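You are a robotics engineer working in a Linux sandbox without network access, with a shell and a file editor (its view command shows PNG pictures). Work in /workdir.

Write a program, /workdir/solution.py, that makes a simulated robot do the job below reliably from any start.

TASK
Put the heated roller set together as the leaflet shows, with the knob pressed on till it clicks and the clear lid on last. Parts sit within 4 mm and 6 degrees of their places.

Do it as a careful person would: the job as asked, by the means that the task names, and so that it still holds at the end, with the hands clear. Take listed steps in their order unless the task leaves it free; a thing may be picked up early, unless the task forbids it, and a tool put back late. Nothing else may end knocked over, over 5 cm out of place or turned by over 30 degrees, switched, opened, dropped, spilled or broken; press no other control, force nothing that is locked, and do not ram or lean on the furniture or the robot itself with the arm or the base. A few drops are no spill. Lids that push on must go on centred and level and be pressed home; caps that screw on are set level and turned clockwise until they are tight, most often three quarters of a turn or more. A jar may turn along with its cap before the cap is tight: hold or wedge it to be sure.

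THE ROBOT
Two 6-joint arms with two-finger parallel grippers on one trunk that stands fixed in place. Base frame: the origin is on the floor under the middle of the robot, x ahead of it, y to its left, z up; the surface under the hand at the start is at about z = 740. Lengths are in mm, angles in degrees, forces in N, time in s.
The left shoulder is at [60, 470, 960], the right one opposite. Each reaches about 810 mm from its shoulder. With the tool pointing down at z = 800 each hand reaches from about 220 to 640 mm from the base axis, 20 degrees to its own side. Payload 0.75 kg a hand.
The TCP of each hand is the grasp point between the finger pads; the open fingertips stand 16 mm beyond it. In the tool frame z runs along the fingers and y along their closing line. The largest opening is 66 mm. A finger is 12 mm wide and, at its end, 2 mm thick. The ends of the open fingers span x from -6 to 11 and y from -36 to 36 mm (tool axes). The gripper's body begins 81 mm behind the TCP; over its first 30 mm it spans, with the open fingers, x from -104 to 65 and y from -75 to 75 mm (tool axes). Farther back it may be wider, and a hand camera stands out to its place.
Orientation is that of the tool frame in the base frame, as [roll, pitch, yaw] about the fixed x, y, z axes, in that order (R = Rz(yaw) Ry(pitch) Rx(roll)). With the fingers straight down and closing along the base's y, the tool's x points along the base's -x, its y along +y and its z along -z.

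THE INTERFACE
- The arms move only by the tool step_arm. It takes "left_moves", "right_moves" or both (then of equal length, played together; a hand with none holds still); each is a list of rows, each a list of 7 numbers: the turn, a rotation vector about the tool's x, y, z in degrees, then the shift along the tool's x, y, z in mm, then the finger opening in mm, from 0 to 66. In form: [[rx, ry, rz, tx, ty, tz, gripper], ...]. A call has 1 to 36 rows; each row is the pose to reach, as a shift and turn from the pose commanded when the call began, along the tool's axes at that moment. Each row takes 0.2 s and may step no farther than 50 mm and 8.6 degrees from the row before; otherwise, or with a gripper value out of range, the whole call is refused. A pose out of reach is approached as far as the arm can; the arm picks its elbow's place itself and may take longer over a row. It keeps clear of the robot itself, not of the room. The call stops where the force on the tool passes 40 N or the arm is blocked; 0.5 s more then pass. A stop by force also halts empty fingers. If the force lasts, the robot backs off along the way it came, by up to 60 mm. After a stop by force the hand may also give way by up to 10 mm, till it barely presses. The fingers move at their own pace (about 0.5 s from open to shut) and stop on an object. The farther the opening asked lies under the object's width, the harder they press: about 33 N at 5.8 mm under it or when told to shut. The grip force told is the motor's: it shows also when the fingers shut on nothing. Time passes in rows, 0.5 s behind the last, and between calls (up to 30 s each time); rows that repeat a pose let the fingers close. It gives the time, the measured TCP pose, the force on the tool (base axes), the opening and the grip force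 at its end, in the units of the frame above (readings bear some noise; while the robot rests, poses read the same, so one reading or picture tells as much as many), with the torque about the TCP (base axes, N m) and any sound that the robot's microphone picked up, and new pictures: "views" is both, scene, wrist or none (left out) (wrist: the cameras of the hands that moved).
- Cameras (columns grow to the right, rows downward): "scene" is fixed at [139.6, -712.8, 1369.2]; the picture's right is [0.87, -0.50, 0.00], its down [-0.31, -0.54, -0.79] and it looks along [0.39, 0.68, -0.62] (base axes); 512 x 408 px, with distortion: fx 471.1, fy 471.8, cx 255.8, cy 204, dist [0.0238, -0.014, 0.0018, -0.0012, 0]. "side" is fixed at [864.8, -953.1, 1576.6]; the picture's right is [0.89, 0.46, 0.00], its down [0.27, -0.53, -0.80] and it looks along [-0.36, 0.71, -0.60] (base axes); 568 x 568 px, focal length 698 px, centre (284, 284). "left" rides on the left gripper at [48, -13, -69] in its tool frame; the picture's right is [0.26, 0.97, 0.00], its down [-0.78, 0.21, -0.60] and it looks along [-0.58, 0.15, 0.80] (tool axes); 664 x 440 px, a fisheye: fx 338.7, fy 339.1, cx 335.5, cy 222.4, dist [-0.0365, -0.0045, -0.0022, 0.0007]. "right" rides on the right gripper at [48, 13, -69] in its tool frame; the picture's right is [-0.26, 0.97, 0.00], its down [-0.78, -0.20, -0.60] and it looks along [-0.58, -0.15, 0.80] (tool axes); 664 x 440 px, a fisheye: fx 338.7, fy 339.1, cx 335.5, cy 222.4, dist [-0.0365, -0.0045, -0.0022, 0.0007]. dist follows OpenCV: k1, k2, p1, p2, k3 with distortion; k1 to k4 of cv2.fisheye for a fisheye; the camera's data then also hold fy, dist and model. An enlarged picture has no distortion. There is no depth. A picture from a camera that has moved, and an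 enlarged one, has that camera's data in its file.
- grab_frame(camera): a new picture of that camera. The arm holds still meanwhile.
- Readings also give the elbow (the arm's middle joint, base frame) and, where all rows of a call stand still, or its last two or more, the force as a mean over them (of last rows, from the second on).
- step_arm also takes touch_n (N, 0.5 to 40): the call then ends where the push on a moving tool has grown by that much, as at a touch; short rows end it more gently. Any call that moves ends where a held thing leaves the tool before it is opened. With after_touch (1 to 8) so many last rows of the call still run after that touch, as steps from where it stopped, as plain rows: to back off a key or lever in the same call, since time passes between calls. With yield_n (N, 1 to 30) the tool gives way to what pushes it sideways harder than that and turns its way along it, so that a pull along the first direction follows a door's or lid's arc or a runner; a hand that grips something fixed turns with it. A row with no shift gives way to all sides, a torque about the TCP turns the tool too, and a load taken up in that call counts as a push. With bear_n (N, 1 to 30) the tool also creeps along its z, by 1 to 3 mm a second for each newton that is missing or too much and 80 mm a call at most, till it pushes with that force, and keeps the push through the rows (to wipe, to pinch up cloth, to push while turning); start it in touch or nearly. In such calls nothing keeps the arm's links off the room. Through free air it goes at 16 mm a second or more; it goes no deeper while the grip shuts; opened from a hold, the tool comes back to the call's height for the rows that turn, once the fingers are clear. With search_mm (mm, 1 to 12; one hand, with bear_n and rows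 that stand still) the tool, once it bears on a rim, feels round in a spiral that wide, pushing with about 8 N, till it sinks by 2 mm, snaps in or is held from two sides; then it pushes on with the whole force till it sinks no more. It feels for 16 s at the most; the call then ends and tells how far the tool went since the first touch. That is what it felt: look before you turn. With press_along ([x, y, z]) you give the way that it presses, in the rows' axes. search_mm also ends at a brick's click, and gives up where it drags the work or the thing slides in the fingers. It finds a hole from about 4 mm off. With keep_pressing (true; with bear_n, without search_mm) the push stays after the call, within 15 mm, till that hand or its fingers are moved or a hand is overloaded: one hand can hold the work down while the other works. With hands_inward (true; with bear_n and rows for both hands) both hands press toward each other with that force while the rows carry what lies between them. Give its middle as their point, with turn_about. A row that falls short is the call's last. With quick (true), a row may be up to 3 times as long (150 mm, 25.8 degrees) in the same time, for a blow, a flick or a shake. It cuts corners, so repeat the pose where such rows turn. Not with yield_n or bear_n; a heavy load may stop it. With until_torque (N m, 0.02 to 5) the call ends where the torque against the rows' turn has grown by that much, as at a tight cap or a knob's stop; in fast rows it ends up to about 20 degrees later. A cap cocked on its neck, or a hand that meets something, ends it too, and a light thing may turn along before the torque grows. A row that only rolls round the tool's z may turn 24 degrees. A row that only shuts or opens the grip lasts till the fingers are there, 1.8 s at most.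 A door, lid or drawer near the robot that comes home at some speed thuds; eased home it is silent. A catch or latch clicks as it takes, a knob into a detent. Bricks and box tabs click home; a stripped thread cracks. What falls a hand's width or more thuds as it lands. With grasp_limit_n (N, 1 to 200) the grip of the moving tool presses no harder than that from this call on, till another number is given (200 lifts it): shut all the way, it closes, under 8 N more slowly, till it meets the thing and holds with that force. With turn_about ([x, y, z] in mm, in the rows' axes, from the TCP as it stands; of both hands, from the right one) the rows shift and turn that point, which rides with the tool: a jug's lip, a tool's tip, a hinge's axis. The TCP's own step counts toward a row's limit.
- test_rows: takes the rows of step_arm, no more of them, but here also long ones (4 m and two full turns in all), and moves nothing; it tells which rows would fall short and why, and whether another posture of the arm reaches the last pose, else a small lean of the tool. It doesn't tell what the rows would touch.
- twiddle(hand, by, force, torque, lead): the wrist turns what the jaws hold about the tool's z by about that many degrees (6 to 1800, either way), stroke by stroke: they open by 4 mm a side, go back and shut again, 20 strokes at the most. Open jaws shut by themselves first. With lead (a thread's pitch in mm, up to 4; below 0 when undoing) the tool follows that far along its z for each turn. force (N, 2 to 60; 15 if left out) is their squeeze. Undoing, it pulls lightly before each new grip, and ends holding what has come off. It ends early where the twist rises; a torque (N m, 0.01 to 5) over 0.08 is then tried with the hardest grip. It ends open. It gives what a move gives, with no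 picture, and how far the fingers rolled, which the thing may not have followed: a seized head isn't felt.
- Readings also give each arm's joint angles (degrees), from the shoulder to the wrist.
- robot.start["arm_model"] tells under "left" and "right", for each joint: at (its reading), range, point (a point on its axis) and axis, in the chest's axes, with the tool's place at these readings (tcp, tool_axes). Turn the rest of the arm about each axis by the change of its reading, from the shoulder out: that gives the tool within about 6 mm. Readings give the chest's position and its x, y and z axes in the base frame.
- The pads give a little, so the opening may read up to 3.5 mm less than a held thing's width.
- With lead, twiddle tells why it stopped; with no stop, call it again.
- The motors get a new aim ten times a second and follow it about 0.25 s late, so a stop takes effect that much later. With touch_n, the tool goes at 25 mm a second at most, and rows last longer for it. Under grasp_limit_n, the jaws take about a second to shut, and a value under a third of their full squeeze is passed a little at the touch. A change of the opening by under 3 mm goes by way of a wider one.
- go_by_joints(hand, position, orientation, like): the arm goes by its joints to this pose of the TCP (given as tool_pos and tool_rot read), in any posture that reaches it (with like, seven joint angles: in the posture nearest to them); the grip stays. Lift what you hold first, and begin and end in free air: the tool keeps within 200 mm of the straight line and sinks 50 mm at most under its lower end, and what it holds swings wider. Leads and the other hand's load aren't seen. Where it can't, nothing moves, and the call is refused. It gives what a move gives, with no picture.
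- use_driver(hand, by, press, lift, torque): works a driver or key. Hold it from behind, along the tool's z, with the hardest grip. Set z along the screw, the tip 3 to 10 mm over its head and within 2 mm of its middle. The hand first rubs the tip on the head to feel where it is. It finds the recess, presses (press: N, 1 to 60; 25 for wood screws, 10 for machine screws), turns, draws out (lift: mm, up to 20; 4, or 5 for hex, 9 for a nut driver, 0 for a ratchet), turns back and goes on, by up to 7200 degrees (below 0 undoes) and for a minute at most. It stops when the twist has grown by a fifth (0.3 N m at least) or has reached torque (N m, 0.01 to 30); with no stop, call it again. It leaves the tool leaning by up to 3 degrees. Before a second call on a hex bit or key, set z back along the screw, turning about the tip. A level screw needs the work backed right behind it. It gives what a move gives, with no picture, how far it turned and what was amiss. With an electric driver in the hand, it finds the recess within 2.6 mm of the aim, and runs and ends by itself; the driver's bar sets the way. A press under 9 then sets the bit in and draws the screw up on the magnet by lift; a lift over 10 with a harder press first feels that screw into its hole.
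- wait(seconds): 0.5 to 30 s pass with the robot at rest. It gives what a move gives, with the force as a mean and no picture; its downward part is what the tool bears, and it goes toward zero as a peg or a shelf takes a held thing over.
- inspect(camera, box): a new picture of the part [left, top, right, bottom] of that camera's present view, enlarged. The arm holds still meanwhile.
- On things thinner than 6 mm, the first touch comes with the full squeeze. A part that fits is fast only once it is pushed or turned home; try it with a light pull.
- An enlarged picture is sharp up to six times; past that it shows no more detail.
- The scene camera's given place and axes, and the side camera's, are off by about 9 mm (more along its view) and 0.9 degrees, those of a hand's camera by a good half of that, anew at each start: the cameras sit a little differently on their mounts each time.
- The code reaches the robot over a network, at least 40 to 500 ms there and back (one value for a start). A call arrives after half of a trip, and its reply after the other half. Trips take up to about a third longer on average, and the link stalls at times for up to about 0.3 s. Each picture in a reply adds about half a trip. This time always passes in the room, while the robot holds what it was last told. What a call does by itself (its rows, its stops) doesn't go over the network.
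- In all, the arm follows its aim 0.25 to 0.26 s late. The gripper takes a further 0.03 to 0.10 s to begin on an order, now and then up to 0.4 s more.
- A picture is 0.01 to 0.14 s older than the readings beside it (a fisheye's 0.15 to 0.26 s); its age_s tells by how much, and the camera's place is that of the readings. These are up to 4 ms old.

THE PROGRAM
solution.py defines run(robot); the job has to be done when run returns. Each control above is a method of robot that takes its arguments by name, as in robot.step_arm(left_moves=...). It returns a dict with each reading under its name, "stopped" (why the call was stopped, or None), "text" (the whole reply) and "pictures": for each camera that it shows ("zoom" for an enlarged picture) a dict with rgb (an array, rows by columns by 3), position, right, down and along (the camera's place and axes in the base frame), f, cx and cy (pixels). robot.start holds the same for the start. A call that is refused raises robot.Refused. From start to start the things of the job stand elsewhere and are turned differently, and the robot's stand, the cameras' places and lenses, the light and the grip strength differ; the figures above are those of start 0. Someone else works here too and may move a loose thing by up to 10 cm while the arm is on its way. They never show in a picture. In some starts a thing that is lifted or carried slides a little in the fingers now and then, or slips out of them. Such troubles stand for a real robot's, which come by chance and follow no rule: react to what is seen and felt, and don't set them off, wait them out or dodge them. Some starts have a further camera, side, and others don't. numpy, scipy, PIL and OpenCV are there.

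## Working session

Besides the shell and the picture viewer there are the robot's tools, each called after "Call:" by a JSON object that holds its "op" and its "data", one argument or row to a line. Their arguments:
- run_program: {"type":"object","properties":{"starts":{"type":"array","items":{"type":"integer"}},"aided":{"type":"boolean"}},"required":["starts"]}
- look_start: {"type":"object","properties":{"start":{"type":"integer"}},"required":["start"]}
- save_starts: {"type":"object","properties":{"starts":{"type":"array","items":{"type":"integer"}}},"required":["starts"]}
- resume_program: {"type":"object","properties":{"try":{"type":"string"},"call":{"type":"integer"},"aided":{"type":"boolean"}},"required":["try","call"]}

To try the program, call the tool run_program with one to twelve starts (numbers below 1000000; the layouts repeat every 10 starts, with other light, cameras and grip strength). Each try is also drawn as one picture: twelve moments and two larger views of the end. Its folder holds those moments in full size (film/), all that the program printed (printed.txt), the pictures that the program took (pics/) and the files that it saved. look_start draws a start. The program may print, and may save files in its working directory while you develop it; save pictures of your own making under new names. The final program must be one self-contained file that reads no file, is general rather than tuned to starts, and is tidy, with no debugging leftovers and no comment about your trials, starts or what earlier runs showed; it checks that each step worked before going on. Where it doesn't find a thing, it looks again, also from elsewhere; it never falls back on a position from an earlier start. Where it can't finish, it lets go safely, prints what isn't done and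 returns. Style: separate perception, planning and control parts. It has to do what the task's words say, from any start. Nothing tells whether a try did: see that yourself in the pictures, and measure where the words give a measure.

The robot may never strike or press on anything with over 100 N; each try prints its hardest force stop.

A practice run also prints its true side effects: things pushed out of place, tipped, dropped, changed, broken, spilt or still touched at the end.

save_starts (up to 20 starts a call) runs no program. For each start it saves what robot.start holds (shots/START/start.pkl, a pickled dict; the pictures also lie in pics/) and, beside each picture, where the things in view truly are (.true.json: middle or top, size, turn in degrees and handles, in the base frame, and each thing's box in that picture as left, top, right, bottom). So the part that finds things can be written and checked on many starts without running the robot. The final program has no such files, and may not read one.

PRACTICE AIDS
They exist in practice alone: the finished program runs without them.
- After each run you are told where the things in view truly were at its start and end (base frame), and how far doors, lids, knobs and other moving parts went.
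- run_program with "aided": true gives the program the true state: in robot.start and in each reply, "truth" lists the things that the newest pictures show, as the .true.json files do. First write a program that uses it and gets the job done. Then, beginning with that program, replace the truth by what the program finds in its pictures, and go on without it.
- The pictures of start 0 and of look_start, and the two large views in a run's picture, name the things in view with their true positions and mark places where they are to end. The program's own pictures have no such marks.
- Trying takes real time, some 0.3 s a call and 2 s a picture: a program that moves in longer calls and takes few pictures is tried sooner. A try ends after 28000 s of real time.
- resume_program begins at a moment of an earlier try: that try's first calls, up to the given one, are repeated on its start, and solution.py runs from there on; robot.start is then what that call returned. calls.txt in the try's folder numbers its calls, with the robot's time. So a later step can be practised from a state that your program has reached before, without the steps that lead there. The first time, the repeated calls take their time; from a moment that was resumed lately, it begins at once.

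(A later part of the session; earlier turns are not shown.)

```bash
cd /workdir && ls -la . src dev && wc -l src/*.py && cat src/00_head.py src/10_geometry.py
```

```text
.:
total 80
drwxr-xr-x  8 agent agent  4096 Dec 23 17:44 .
drwxr-xr-x 22 root  root   4096 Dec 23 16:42 ..
-rw-r--r--  1 agent agent   337 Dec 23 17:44 build.py
drwxr-xr-x  3 agent agent  4096 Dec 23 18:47 dev
drwxr-xr-x  2 agent agent  4096 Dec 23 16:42 pics
drwxr-xr-x 24 agent agent  4096 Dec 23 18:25 runs
drwxr-xr-x 22 agent agent  4096 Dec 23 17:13 shots
-rw-r--r--  1 agent agent 41234 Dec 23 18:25 solution.py
drwxr-xr-x  2 agent agent  4096 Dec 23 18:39 src
drwxr-xr-x  3 agent agent  4096 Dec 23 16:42 start0

dev:
total 88984
drwxr-xr-x 3 agent agent     4096 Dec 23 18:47 .
drwxr-xr-x 8 agent agent     4096 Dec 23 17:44 ..
drwxr-xr-x 2 agent agent     4096 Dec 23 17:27 __pycache__
-rw-r--r-- 1 agent agent     2567 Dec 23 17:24 am0.py
-rw-r--r-- 1 agent agent     1122 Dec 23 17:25 am1.py
-rw-r--r-- 1 agent agent      408 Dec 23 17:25 am2.py
-rw-r--r-- 1 agent agent     1134 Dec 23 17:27 am3.py
-rw-r--r-- 1 agent agent 43861494 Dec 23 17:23 ba0.pkl
-rw-r--r-- 1 agent agent     4156 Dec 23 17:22 ba0.py
-rw-r--r-- 1 agent agent 42090812 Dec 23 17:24 ba1.pkl
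-rw-r--r-- 1 agent agent     2499 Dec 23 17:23 ba1.py
-rw-r--r-- 1 agent agent      800 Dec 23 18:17 c1.py
-rw-r--r-- 1 agent agent     2213 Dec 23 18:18 c2.py
-rw-r--r-- 1 agent agent      731 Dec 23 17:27 cal0.pkl
-rw-r--r-- 1 agent agent      599 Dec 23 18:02 cal1.pkl
-rw-r--r-- 1 agent agent     2225 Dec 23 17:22 cam.py
-rw-r--r-- 1 agent agent     2509 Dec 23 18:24 data.py
-rw-r--r-- 1 agent agent    14772 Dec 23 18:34 f1.pkl
-rw-r--r-- 1 agent agent      973 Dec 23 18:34 f1.py
-rw-r--r-- 1 agent agent     5328 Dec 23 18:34 f1.txt
-rw-r--r-- 1 agent agent      553 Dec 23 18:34 f2.py
-rw-r--r-- 1 agent agent     1920 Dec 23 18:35 f3.py
-rw-r--r-- 1 agent agent      781 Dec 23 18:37 f4.py
-rw-r--r-- 1 agent agent      436 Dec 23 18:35 fa.txt
-rw-r--r-- 1 agent agent     1230 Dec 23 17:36 g1.py
-rw-r--r-- 1 agent agent     1038 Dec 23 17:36 g2.py
-rw-r--r-- 1 agent agent      184 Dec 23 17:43 g3.py
-rw-r--r-- 1 agent agent     2082 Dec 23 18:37 g4.py
-rw-r--r-- 1 agent agent     1671 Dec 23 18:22 k1.py
-rw-r--r-- 1 agent agent     1267 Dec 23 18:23 k2.py
-rw-r--r-- 1 agent agent      782 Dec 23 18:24 k3.py
-rw-r--r-- 1 agent agent     2251 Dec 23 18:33 k4.py
-rw-r--r-- 1 agent agent     1280 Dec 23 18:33 k5.py
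-rw-r--r-- 1 agent agent     1927 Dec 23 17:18 kin.py
-rw-r--r-- 1 agent agent     1659 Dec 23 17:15 lib0.py
-rw-r--r-- 1 agent agent     2812 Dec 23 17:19 lib1.py
-rw-r--r-- 1 agent agent  1484284 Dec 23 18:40 m.png
-rw-r--r-- 1 agent agent  3375890 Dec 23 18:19 m2.png
-rw-r--r-- 1 agent agent      767 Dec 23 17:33 meas.py
-rw-r--r-- 1 agent agent      627 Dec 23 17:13 mont.py
-rw-r--r-- 1 agent agent      478 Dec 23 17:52 p1.py
-rw-r--r-- 1 agent agent     1830 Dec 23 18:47 pl1.py
-rw-r--r-- 1 agent agent      839 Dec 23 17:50 plot.py
-rw-r--r-- 1 agent agent      987 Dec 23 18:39 s1.py
-rw-r--r-- 1 agent agent     1200 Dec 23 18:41 s2.py
-rw-r--r-- 1 agent agent     1090 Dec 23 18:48 sa.txt
-rw-r--r-- 1 agent agent    60128 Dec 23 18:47 sol.py
-rw-r--r-- 1 agent agent     1260 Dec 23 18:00 t1.py
-rw-r--r-- 1 agent agent     1206 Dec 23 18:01 t2.py
-rw-r--r-- 1 agent agent     1378 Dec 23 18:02 t3.py
-rw-r--r-- 1 agent agent      847 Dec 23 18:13 top.py
-rw-r--r-- 1 agent agent     2405 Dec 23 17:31 tri.py
-rw-r--r-- 1 agent agent     1296 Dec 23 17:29 v1.py
-rw-r--r-- 1 agent agent     1491 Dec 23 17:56 x1.py
-rw-r--r-- 1 agent agent     1215 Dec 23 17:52 x2.py
-rw-r--r-- 1 agent agent     3027 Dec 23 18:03 x3.py
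-rw-r--r-- 1 agent agent     2013 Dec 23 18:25 x4.py

src:
total 80
drwxr-xr-x 2 agent agent  4096 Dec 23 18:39 .
drwxr-xr-x 8 agent agent  4096 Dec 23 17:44 ..
-rw-r--r-- 1 agent agent   415 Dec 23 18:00 00_head.py
-rw-r--r-- 1 agent agent  7587 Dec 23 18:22 10_geometry.py
-rw-r--r-- 1 agent agent  5094 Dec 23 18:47 20_robot.py
-rw-r--r-- 1 agent agent  7059 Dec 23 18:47 30_things.py
-rw-r--r-- 1 agent agent 10680 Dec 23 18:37 40_vision.py
-rw-r--r-- 1 agent agent 11878 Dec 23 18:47 50_scene.py
-rw-r--r-- 1 agent agent 10161 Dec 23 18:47 60_planning.py
-rw-r--r-- 1 agent agent  7256 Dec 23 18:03 70_control.py
   15 src/00_head.py
  199 src/10_geometry.py
  112 src/20_robot.py
  120 src/30_things.py
  194 src/40_vision.py
  218 src/50_scene.py
  194 src/60_planning.py
  141 src/70_control.py
 1193 total
"""Puts the heated roller set together: rollers, clip rack, clips, knob and, last, the lid.

Lengths are in mm and angles in degrees. Poses are 4 x 4 matrices in the robot's base frame.
"""
import functools
import itertools

import cv2
import numpy as np
from scipy import ndimage
from scipy.optimize import least_squares
from scipy.spatial import ConvexHull, cKDTree
from scipy.spatial.transform import Rotation


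# ======================================================================================
# Geometry
# ======================================================================================

EX, EY, EZ = np.eye(3)


def rot(axis, degrees):
    """The rotation about an axis by an angle, or by each of several."""
    turn = np.asarray(degrees, float)[..., None] * np.asarray(axis, float)
    return Rotation.from_rotvec(turn.reshape(-1, 3), degrees=True).as_matrix().reshape(turn.shape[:-1] + (3, 3))


def rotvec(R):
    """The rotation vector of R, in degrees."""
    R = R[..., :3, :3]
    return Rotation.from_matrix(R.reshape(-1, 3, 3)).as_rotvec(degrees=True).reshape(R.shape[:-1])


def norm(v):
    return np.linalg.norm(v, axis=-1)


def unit(v):
    return v / np.maximum(norm(v), 1e-9)[..., None]


def angle(a, b):
    return np.degrees(np.arccos(np.clip((unit(a) * unit(b)).sum(-1), -1, 1)))


def heading(v):
    return np.degrees(np.arctan2(v[..., 1], v[..., 0]))


def pose(p=(0, 0, 0), R=np.eye(3)):
    T = np.zeros(np.broadcast_shapes(np.shape(p)[:-1], R.shape[:-2]) + (4, 4))
    T[..., :3, :3], T[..., :3, 3], T[..., 3, 3] = R, p, 1
    return T


def spin(axis, degrees):
    return pose(R=rot(axis, degrees))


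def inv(T):
    R = T[..., :3, :3].swapaxes(-1, -2)
    return pose(-(R @ T[..., :3, 3:])[..., 0], R)


def apply(T, points):
    return np.asarray(points, float) @ T[:3, :3].T + T[:3, 3]


def shifted(T, by):
    return pose(T[..., :3, 3] + by, T[..., :3, :3])


def nudged(T, x):
    """T shifted by x[:3] and turned about its own origin by x[3:] degrees, in the outer axes."""
    return pose(T[..., :3, 3] + x[..., :3], rot(x[..., 3:], 1.0) @ T[..., :3, :3])


def offset(A, B):
    """The shift and turn that take pose A to pose B, in the outer axes."""
    turn = rotvec(B[..., :3, :3] @ A[..., :3, :3].swapaxes(-1, -2))
    return np.concatenate([B[..., :3, 3] - A[..., :3, 3], turn], -1)


def turn_between(a, b):
    return rot(unit(np.cross(a, b)), angle(a, b))


def ramp(x, low, high):
    return np.clip((x - low) / (high - low), 0, 1)


def box(x, y, z):
    return np.array(list(itertools.product(x, y, z)), float)


def disc(radius, z, centre=(0, 0), sides=24):
    a = np.linspace(0, 2 * np.pi, sides, endpoint=False)
    return np.c_[centre[0] + radius * np.cos(a), centre[1] + radius * np.sin(a), np.full(sides, float(z))]


def lathe(profile, centre=(0, 0), sides=24):
    return np.concatenate([disc(r, z, centre, sides) for r, z in profile])


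def prism(profile, y):
    return np.array([(x, v, z) for x, z in profile for v in y], float)


def mirrored(pieces):
    return [piece * (s, 1, 1) for piece in pieces for s in (1, -1)]


def loop(corners, step):
    """Points along a closed polygon, and its direction at each."""
    points, along = [], []
    for a, b in zip(corners, np.roll(corners, -1, 0)):
        n = max(1, round(norm(b - a) / step))
        points += [a + (b - a) * (i + 0.5) / n for i in range(n)]
        along += [unit(b - a)] * n
    return np.array(points), np.array(along)


def rectangle(x, y, z):
    return box(x, y, [z])[[0, 2, 3, 1]]


class Drawing:
    """Closed lines on a surface; each runs anticlockwise round its colour, as seen from above."""

    def __init__(self, polygons, colour, step):
        self.edge, self.along = map(np.concatenate, zip(*[loop(corners, step) for corners in polygons]))
        self.colour = colour

    def edges_from(self, eye):
        out = unit(np.cross(self.along, eye - self.edge))
        return self.edge, self.along, out, np.ones(len(out), bool)


class Shape:
    """A rigid body made of convex pieces, with points sampled along its edges."""

    def __init__(self, pieces, colour=None, step=2.0):
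        self.pieces, self.colour = [np.asarray(p, float) for p in pieces], colour
        self.corners = np.concatenate(self.pieces)
        planes, samples, owner = [], [], []
        for k, piece in enumerate(self.pieces):
            hull = ConvexHull(piece)
            planes.append(np.unique(hull.equations.round(5), axis=0))
            for f, neighbours in enumerate(hull.neighbors):
                for corner, g in enumerate(neighbours):
                    na, nb = hull.equations[[f, g], :3]
                    if g < f or na @ nb > 0.9999:
                        continue
                    a, b = piece[np.delete(hull.simplices[f], corner)]
                    n = max(1, round(np.linalg.norm(b - a) / step))
                    samples += [(a + (b - a) * (i + 0.5) / n, unit(b - a), na, nb) for i in range(n)]
                    owner += [k] * n
        self.planes = np.concatenate(planes)
        self.first = np.cumsum([0] + [len(p) for p in planes[:-1]])
        samples = np.array(samples)
        depth = self._depths(samples[:, 0])
        depth[np.arange(len(owner)), owner] = np.inf
        self.edge, self.along, self.face_a, self.face_b = samples[depth.min(1) > 0.05].transpose(1, 0, 2)

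    def _depths(self, points):
        return np.maximum.reduceat(points @ self.planes[:, :3].T + self.planes[:, 3], self.first, axis=1)

    def distance(self, points):
        """A lower bound of each point's distance from the body; negative inside."""
        return self._depths(points).min(1)

    def hides(self, eye, points, margin=0.0, short=0.4):
        """Whether the body, grown by the margin, lies between the eye and each point."""
        ray = points - eye
        reach = np.linalg.norm(ray, axis=1)
        rate = (ray / reach[:, None]) @ self.planes[:, :3].T
        rate[np.abs(rate) < 1e-9] = 1e-9
        t = -(self.planes[:, :3] @ eye + self.planes[:, 3] - margin) / rate
        enter = np.maximum.reduceat(np.where(rate < 0, t, -np.inf), self.first, axis=1)
        leave = np.minimum.reduceat(np.where(rate > 0, t, np.inf), self.first, axis=1)
        return ((enter < leave) & (leave > 0) & (enter < reach[:, None] - short)).any(1)

    def edges_from(self, eye):
        """Visible edge points, their tangents and outward directions, and which are on the outline."""
        sight = eye - self.edge
        front_a, front_b = (self.face_a * sight).sum(1) > 0, (self.face_b * sight).sum(1) > 0
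        contour = front_a != front_b
        take = contour | front_a & front_b & ((self.face_a * self.face_b).sum(1) < 0.6)
        take[take] = ~self.hides(eye, self.edge[take], margin=-0.05)
        points, along = self.edge[take], self.along[take]
        out = unit(np.cross(along, sight[take]))
        out *= np.where((out * (self.face_a + self.face_b)[take]).sum(1) < 0, -1, 1)[:, None]
        return points, along, out, contour[take] & ~self.hides(eye, points + out, short=-1e3)

    @functools.lru_cache(maxsize=None)
    def skin(self, step):
        """Points on the surface, about a step apart."""
        points = [self.edge]
        for piece in self.pieces:
            for a, b, c in piece[ConvexHull(piece).simplices]:
                n = int(max(np.linalg.norm(b - a), np.linalg.norm(c - a), np.linalg.norm(c - b)) / step * 1.5) + 1
                u, v = np.array([(i, j) for i in range(n + 1) for j in range(n + 1 - i)]).T / n
                points.append(a + u[:, None] * (b - a) + v[:, None] * (c - a))
        points = np.concatenate([self.corners] + points)
        points = points[self.distance(points) > -0.1]
        tree, taken, keep = cKDTree(points), np.zeros(len(points), bool), []
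        for i in range(len(points)):
            if not taken[i]:
                keep.append(i)
                taken[tree.query_ball_point(points[i], step * 0.8)] = True
        return points[keep]
```

```bash
cd /workdir && cat src/20_robot.py src/30_things.py
```

```text
# ======================================================================================
# What is known of the robot
# ======================================================================================

SIDE_SIGN = {"left": 1, "right": -1}
UPPER_ARM, FOREARM, HAND = np.array([59.55, 0.0, 300.0]), 300.0, 199.9
WRIST_TO_TOOL = rot(EY, 90)
JOINT_LOW = np.array([-100, -90, 19, -120, 14, -170])
JOINT_HIGH = np.array([100, 67.5, 165, 120, 121, 170])
FULL_OPENING = 66.0


def shoulder(side):
    return np.array([60.0, 470.0 * SIDE_SIGN[side], 960.0])


def forward(side, q):
    """The tool's pose at these joint angles."""
    m = -SIDE_SIGN[side]
    R = rot(EZ, m * q[..., 0]) @ rot(EY, q[..., 1])
    p = shoulder(side) + R @ UPPER_ARM
    R = R @ rot(EY, q[..., 2] - 90)
    p = p + FOREARM * R[..., 0]
    R = R @ rot(EX, m * q[..., 3]) @ rot(EY, q[..., 4]) @ rot(EX, m * q[..., 5])
    return pose(p + HAND * R[..., 0], R @ WRIST_TO_TOOL)


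def inverse(side, T):
    """The joint angles for a tool pose, elbow up; out of reach, the elbow comes out straight."""
    m = -SIDE_SIGN[side]
    wrist = T[..., :3, 3] - HAND * T[..., :3, 2] - shoulder(side)
    upper, crank = norm(UPPER_ARM), angle(UPPER_ARM, EZ)
    bend = np.arccos(np.clip((norm(wrist) ** 2 - upper ** 2 - FOREARM ** 2) / (2 * upper * FOREARM), -1, 1))
    lift = angle(wrist, EZ) - crank - np.degrees(np.arctan2(FOREARM * np.sin(bend), upper + FOREARM * np.cos(bend)))
    waist, elbow = heading(wrist), np.degrees(bend) + crank
    W = rot(EY, 90 - lift - elbow) @ rot(EZ, -waist) @ T[..., :3, :3] @ WRIST_TO_TOOL.T
    twist = np.degrees(np.arctan2(W[..., 1, 0], -W[..., 2, 0]))
    roll = np.degrees(np.arctan2(W[..., 0, 1], W[..., 0, 2]))
    return np.stack([m * waist, lift, elbow, m * twist, angle(W[..., 0], EX), m * roll], -1)


def jacobian(side, q, tool=np.eye(4)):
    """Shift and turn of a frame on the tool for one degree of each joint; 6 x 6."""
    return offset(forward(side, q) @ tool, forward(side, q + 0.01 * np.eye(6)) @ tool).T / 0.01


def joint_room(q):
    """How far the joints are from the ends of their useful ranges; negative beyond them."""
    return np.minimum(q - JOINT_LOW, JOINT_HIGH - q).min(-1)


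def hand_turn(bearing, lean=0.0, roll=0.0):
    """The tool pointing down, leaning out toward a bearing, its camera on the near side but for the roll."""
    return rot(EZ, bearing) @ rot(EY, 180 - np.asarray(lean, float)) @ rot(EZ, roll)


class ArmModel:
    """An arm's kinematics with its errors: joint offsets, the camera's mount and the seat of the shoulder."""

    SPREAD = np.array([1, 1, 1, 2, 2, 4] + [4, 4, 4, 0.6, 0.6, 0.6] + [1.5, 1.5, 1.5, 0.6, 0.6, 0.01])

    def __init__(self, side, errors=np.zeros(18)):
        self.side = side
        self.correct(errors)

    def correct(self, errors):
        s, origin = SIDE_SIGN[self.side], pose(shoulder(self.side))
        along, right = unit(np.array([-0.577, 0.1518 * s, 0.8025])), unit(np.array([0.2544 * s, 0.9671, 0]))
        mount = pose((48.2, -12.8 * s, -69.3), np.stack([right, np.cross(along, right), along], 1))
        self.errors, self.mount, self.seat = errors, nudged(mount, errors[6:12]), nudged(origin, errors[12:]) @ inv(origin)

    def tool(self, q):
        """Where the tool truly is when the motors read q."""
        return self.seat @ forward(self.side, q + self.errors[:6])

    def camera(self, q):
        return self.tool(q) @ self.mount

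    def joints(self, T):
        """What the motors read when the tool truly is at T."""
        return inverse(self.side, inv(self.seat) @ T) - self.errors[:6]


def section(z, x, y):
    return box(x, y, [z])


FINGER_SECTIONS = [section(16.5, (-2.5, 8.5), (0, 2)), section(0, (-7, 10.5), (0, 7)),
                   section(-40, (-24, 20), (3, 27)), section(-50, (-28, 28), (4, 27)),
                   section(-74, (-22, 22), (5, 27))]
FINGER = Shape([np.r_[a, b] for a, b in zip(FINGER_SECTIONS, FINGER_SECTIONS[1:])], step=3)
PALM = Shape([box((-21, 21), (-76, 76), (-100, -73)), box((-40, 35), (-45, 45), (-140, -85)),
              box((-43, 43), (-43, 43), (-230, -130)), box((-116, -58), (-26, 26), (-140, -94)),
              box((-60, -38), (-20, 20), (-150, -110))], step=12)
CAMERA_HOUSING = {side: Shape([box((39, 67), (-13 * s - 13, -13 * s + 13), (-92, -66)),
                               box((20, 55), (-13 * s - 8, -13 * s + 8), (-105, -80))], step=7)
                  for side, s in SIDE_SIGN.items()}
PLATFORM = Shape([box((-300, 172), (-750, 750), (770, 835))], step=500)


def finger_poses(opening):
    """Each finger's frame in the tool's; the second is a mirror image of the first."""
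    return [pose((0, s * opening / 2, 0), np.diag([1.0, s, 1.0])) for s in (1, -1)]


def hand_points(side, opening):
    """Points along the edges of the hand, in the tool frame."""
    finger = np.r_[FINGER.corners, FINGER.edge[::2]]
    return np.concatenate([apply(T, finger) for T in finger_poses(opening)]
                          + [points for shape in (PALM, CAMERA_HOUSING[side]) for points in (shape.corners, shape.edge)])


# ======================================================================================
# What is known of the roller set
# ======================================================================================

class Kind:
    """A kind of part. Its frame lies in its middle, with z up as the part sits in the heater.

    Twins are the turns that leave it looking the same, rests the ways it can lie, and grips the tool's
    poses in its frame, each with a cost. The entry is how far it slides down into its place.
    """

    def __init__(self, name, colour, shape, twins, rests, grips, grip_width, entry, features=None):
        self.name, self.colour, self.shape, self.features = name, colour, shape, features or [shape]
        self.twins, self.rests = twins, [rot(EZ, yaw) @ R for R, yaws in rests for yaw in yaws]
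        self.grips, self.grip_cost = map(np.array, zip(*grips))
        self.grip_width, self.entry = grip_width, entry
        self.width, self.length, self.height = np.ptp(shape.corners, axis=0)
        self.radius, self.round = norm(shape.corners).max(), len(twins) > 2

    def standing_on(self, point, R=np.eye(3)):
        """The part's pose when turned by R, with its middle over the point and its lowest spot level with it."""
        return pose(point - EZ * (self.shape.corners @ R[2]).min(), R)


def centred(pieces):
    top = max(piece[:, 2].max() for piece in pieces)
    return [piece - EZ * top / 2 for piece in pieces]


def grips(holds, leans):
    """Grips that close along x and lean toward y; a hold is (y, z, how far out on the pads it lies, cost)."""
    return [(pose((0, y, z), hand_turn(90, lean, roll)) @ pose((-2, 0, -out)), cost + min(lean / 70, 1) ** 2 + roll / 400)
            for y, z, out, cost in holds for lean in leans for roll in (0, 180)]


UPRIGHT, ON_SIDE, ON_HEAD = rot(EX, [0, 90, 180])
HALF_TURNS, ALL_ROUND = spin(EZ, [0, 180]), spin(EZ, np.arange(0, 360, 15))
LEANS = (0, 12, 22, 30, 38, 45, 51, 57, 63, 69)


def roller(name, colour, radius):
    flanges = [lathe([(radius - 1, 31 * s), (radius, 30 * s), (radius, 26.8 * s)], sides=32) for s in (1, -1)]
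    body, bore = (lathe([(r, -z), (r, z)], sides=32) for r, z in ((radius - 1.3, 26.8), (0.45 * radius, 31.1)))
    return Kind(name, colour, Shape(flanges + [body, bore], colour, step=2.5), np.r_[ALL_ROUND, ALL_ROUND @ pose(R=ON_HEAD)],
                [(UPRIGHT, [0]), (ON_SIDE, range(0, 180, 30))],
                grips([(0, 17, 3, 0), (0, 22, 6, 0.3), (0, 22, 11, 0.9)], LEANS) + grips([(0, 0, 5, 0), (0, 0, 10, 0.5)], [90]),
                grip_width=1.9 * radius, entry=50)


def clip():
    outer = [(3.1, 0), (8.8, 0), (13.2, 6), (14.7, 13), (13, 20.3), (7.6, 26.5), (0, 26.5)]
    inner = [(3.1, 3), (7.5, 3), (11, 7.5), (12, 13), (10.5, 18.5), (6, 23.2), (0, 23.2)]
    quads = [outer[k:k + 2] + inner[k:k + 2] for k in range(6)] + [[(7.6, 26.5), (9.4, 37.6), (6.8, 37.6), (4.1, 26.5)]]
    shape = Shape(centred(mirrored([prism(quad, (-9, 9)) for quad in quads])), "amber")
    return Kind("clip", "amber", shape, HALF_TURNS, [(UPRIGHT, range(0, 180, 30)), (ON_SIDE, range(0, 360, 30))],
                grips([(0, 18, 8, 0), (-4, 18, 8, 0.4), (-6, 18, 9, 0.9)], LEANS + (90,)), grip_width=18.8, entry=22.5)


def rack():
    plate = box((-20.5, 20.5), (-45.8, 45.8), (0, 3.6))
    rail = prism([(s * x, z) for x, z in ((2.1, 3.6), (2.1, 23), (0.9, 26)) for s in (1, -1)], (-44, 44))
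    fins = [np.r_[box((-12, 12), (y - 1, y + 1), (3.6, 12)), box((-12, 12), [y], [17])] for y in range(-44, 45, 22)]
    return Kind("rack", "grey", Shape(centred([plate, rail] + fins), step=3), HALF_TURNS, [(UPRIGHT, range(0, 180, 15))],
                grips([(-11, 7.5, 9, 0), (-33, 7.5, 9, 1.5)], LEANS[:8]), grip_width=4.2, entry=5.5)


def knob():
    shape = Shape(centred([lathe([(13, 0), (13, 20), (12, 21)], sides=32)]))
    return Kind("knob", "slate", shape, ALL_ROUND, [(UPRIGHT, [0]), (ON_SIDE, range(0, 360, 30))],
                grips([(0, 5, 8, 0), (0, 4, 11, 0.6)], LEANS) + grips([(0, 0, 9, 0.5)], [90]) + grips([(0, -4, 11, 1)], (125, 135)),
                grip_width=26, entry=10)


def lid():
    shell, handle = centred([box((-83, 83), (-123, 123), (0, 82)),
                             prism([(-7, 82), (7, 82), (7, 101), (4, 104), (-4, 104), (-7, 101)], (-35, 35))])
    rims = Drawing([rectangle((-82, 82), (-122, 122), z) for z in (-51, 29)], "bright line", step=8)
    return Kind("lid", "clear", Shape([shell, handle], step=20), HALF_TURNS, [(UPRIGHT, range(0, 180, 15))],
                grips([(y, 43.5, 8, (y / 16) ** 2) for y in (0, -10, -20, -27)], LEANS), grip_width=14, entry=70,
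                features=[rims, Shape([handle], step=4)])


LARGE, MEDIUM, SMALL = (roller("large roller", "purple", 18.9), roller("medium roller", "teal", 15.8),
                        roller("small roller", "pink", 12.6))
CLIP, RACK, KNOB, LID = clip(), rack(), knob(), lid()

# The heater's frame: origin on the deck, x away from the dial, y along the rows of posts.
MAT_LEVEL, TABLE_LEVEL, BODY_LEVEL, POST_HEIGHT = -45.0, -53.0, -8.0, 50.0
POSTS = {LARGE: [(53.0, 87.0 - 58 * k) for k in range(4)],
         MEDIUM: [(0.0, 90.0 - 53 * k) for k in range(3)],
         SMALL: [(-50.0, 90.0 - 53 * k) for k in range(3)]}
RING_RADIUS = {LARGE: 18.0, MEDIUM: 15.0, SMALL: 12.0}
RINGS = [Drawing([disc(RING_RADIUS[kind] + s * 2.9, 0, post, 36)[::s] for post in posts for s in (1, -1)],
                 kind.colour, step=9) for kind, posts in POSTS.items()]
WELL, SHAFT, DECK = np.array([-21.5, -78.9]), np.array([-103.8, -77.2]), np.array([2.2, 0.0])
HEATER_BODY = Shape([box((-128, 90), (-130, 130), (MAT_LEVEL, BODY_LEVEL)), box((-76, 80.5), (-119, 119), (BODY_LEVEL, 0))], step=50)
HEATER_PIECES = (HEATER_BODY.pieces + [box((-72, 29.5), (-103, -54.5), (0, 5.5)), lathe([(3.5, BODY_LEVEL), (3.5, 2)], SHAFT)]
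                 + [lathe([(0.4 * RING_RADIUS[kind], z) for z in (0, POST_HEIGHT)], post) for kind in POSTS for post in POSTS[kind]])

# The parts' places, in the order of the leaflet.
PLACES = [(kind, kind.standing_on(np.array([*point, level]), R)) for kind, points, level, R in
          [(kind, posts, 0, UPRIGHT) for kind, posts in POSTS.items()]
          + [(RACK, [WELL], 0, rot(EZ, 90)), (CLIP, [WELL + (x, 0) for x in (33, 11, -11, -33)], 3.6, rot(EZ, 90)),
             (KNOB, [SHAFT], BODY_LEVEL, UPRIGHT), (LID, [DECK], BODY_LEVEL, UPRIGHT)] for point in points]

# The bench round the heater, in the same frame, and the leaflet in the frame of its foot.
MAT, MAT_BORDER, TABLE = np.array([[-228, 102], [-391, 391]]), 6.5, np.array([[-277, 420], [-605, 545]])
BASKET = box((108, 340), (-620, -425), (TABLE_LEVEL, TABLE_LEVEL + 110))
WALL = box((-800, 800), (560, 700), (TABLE_LEVEL, 700))
LEAFLET_WIDTH, LEAFLET_SLOPE, LEAFLET_DEPTH = 420.0, 1.85, 145.0


def within(area, points, margin=0.0):
    return ((points[..., :2] > area[:, 0] + margin) & (points[..., :2] < area[:, 1] - margin)).all(-1)


def ground_level(points):
    return np.where(within(MAT, points), MAT_LEVEL, TABLE_LEVEL)
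```

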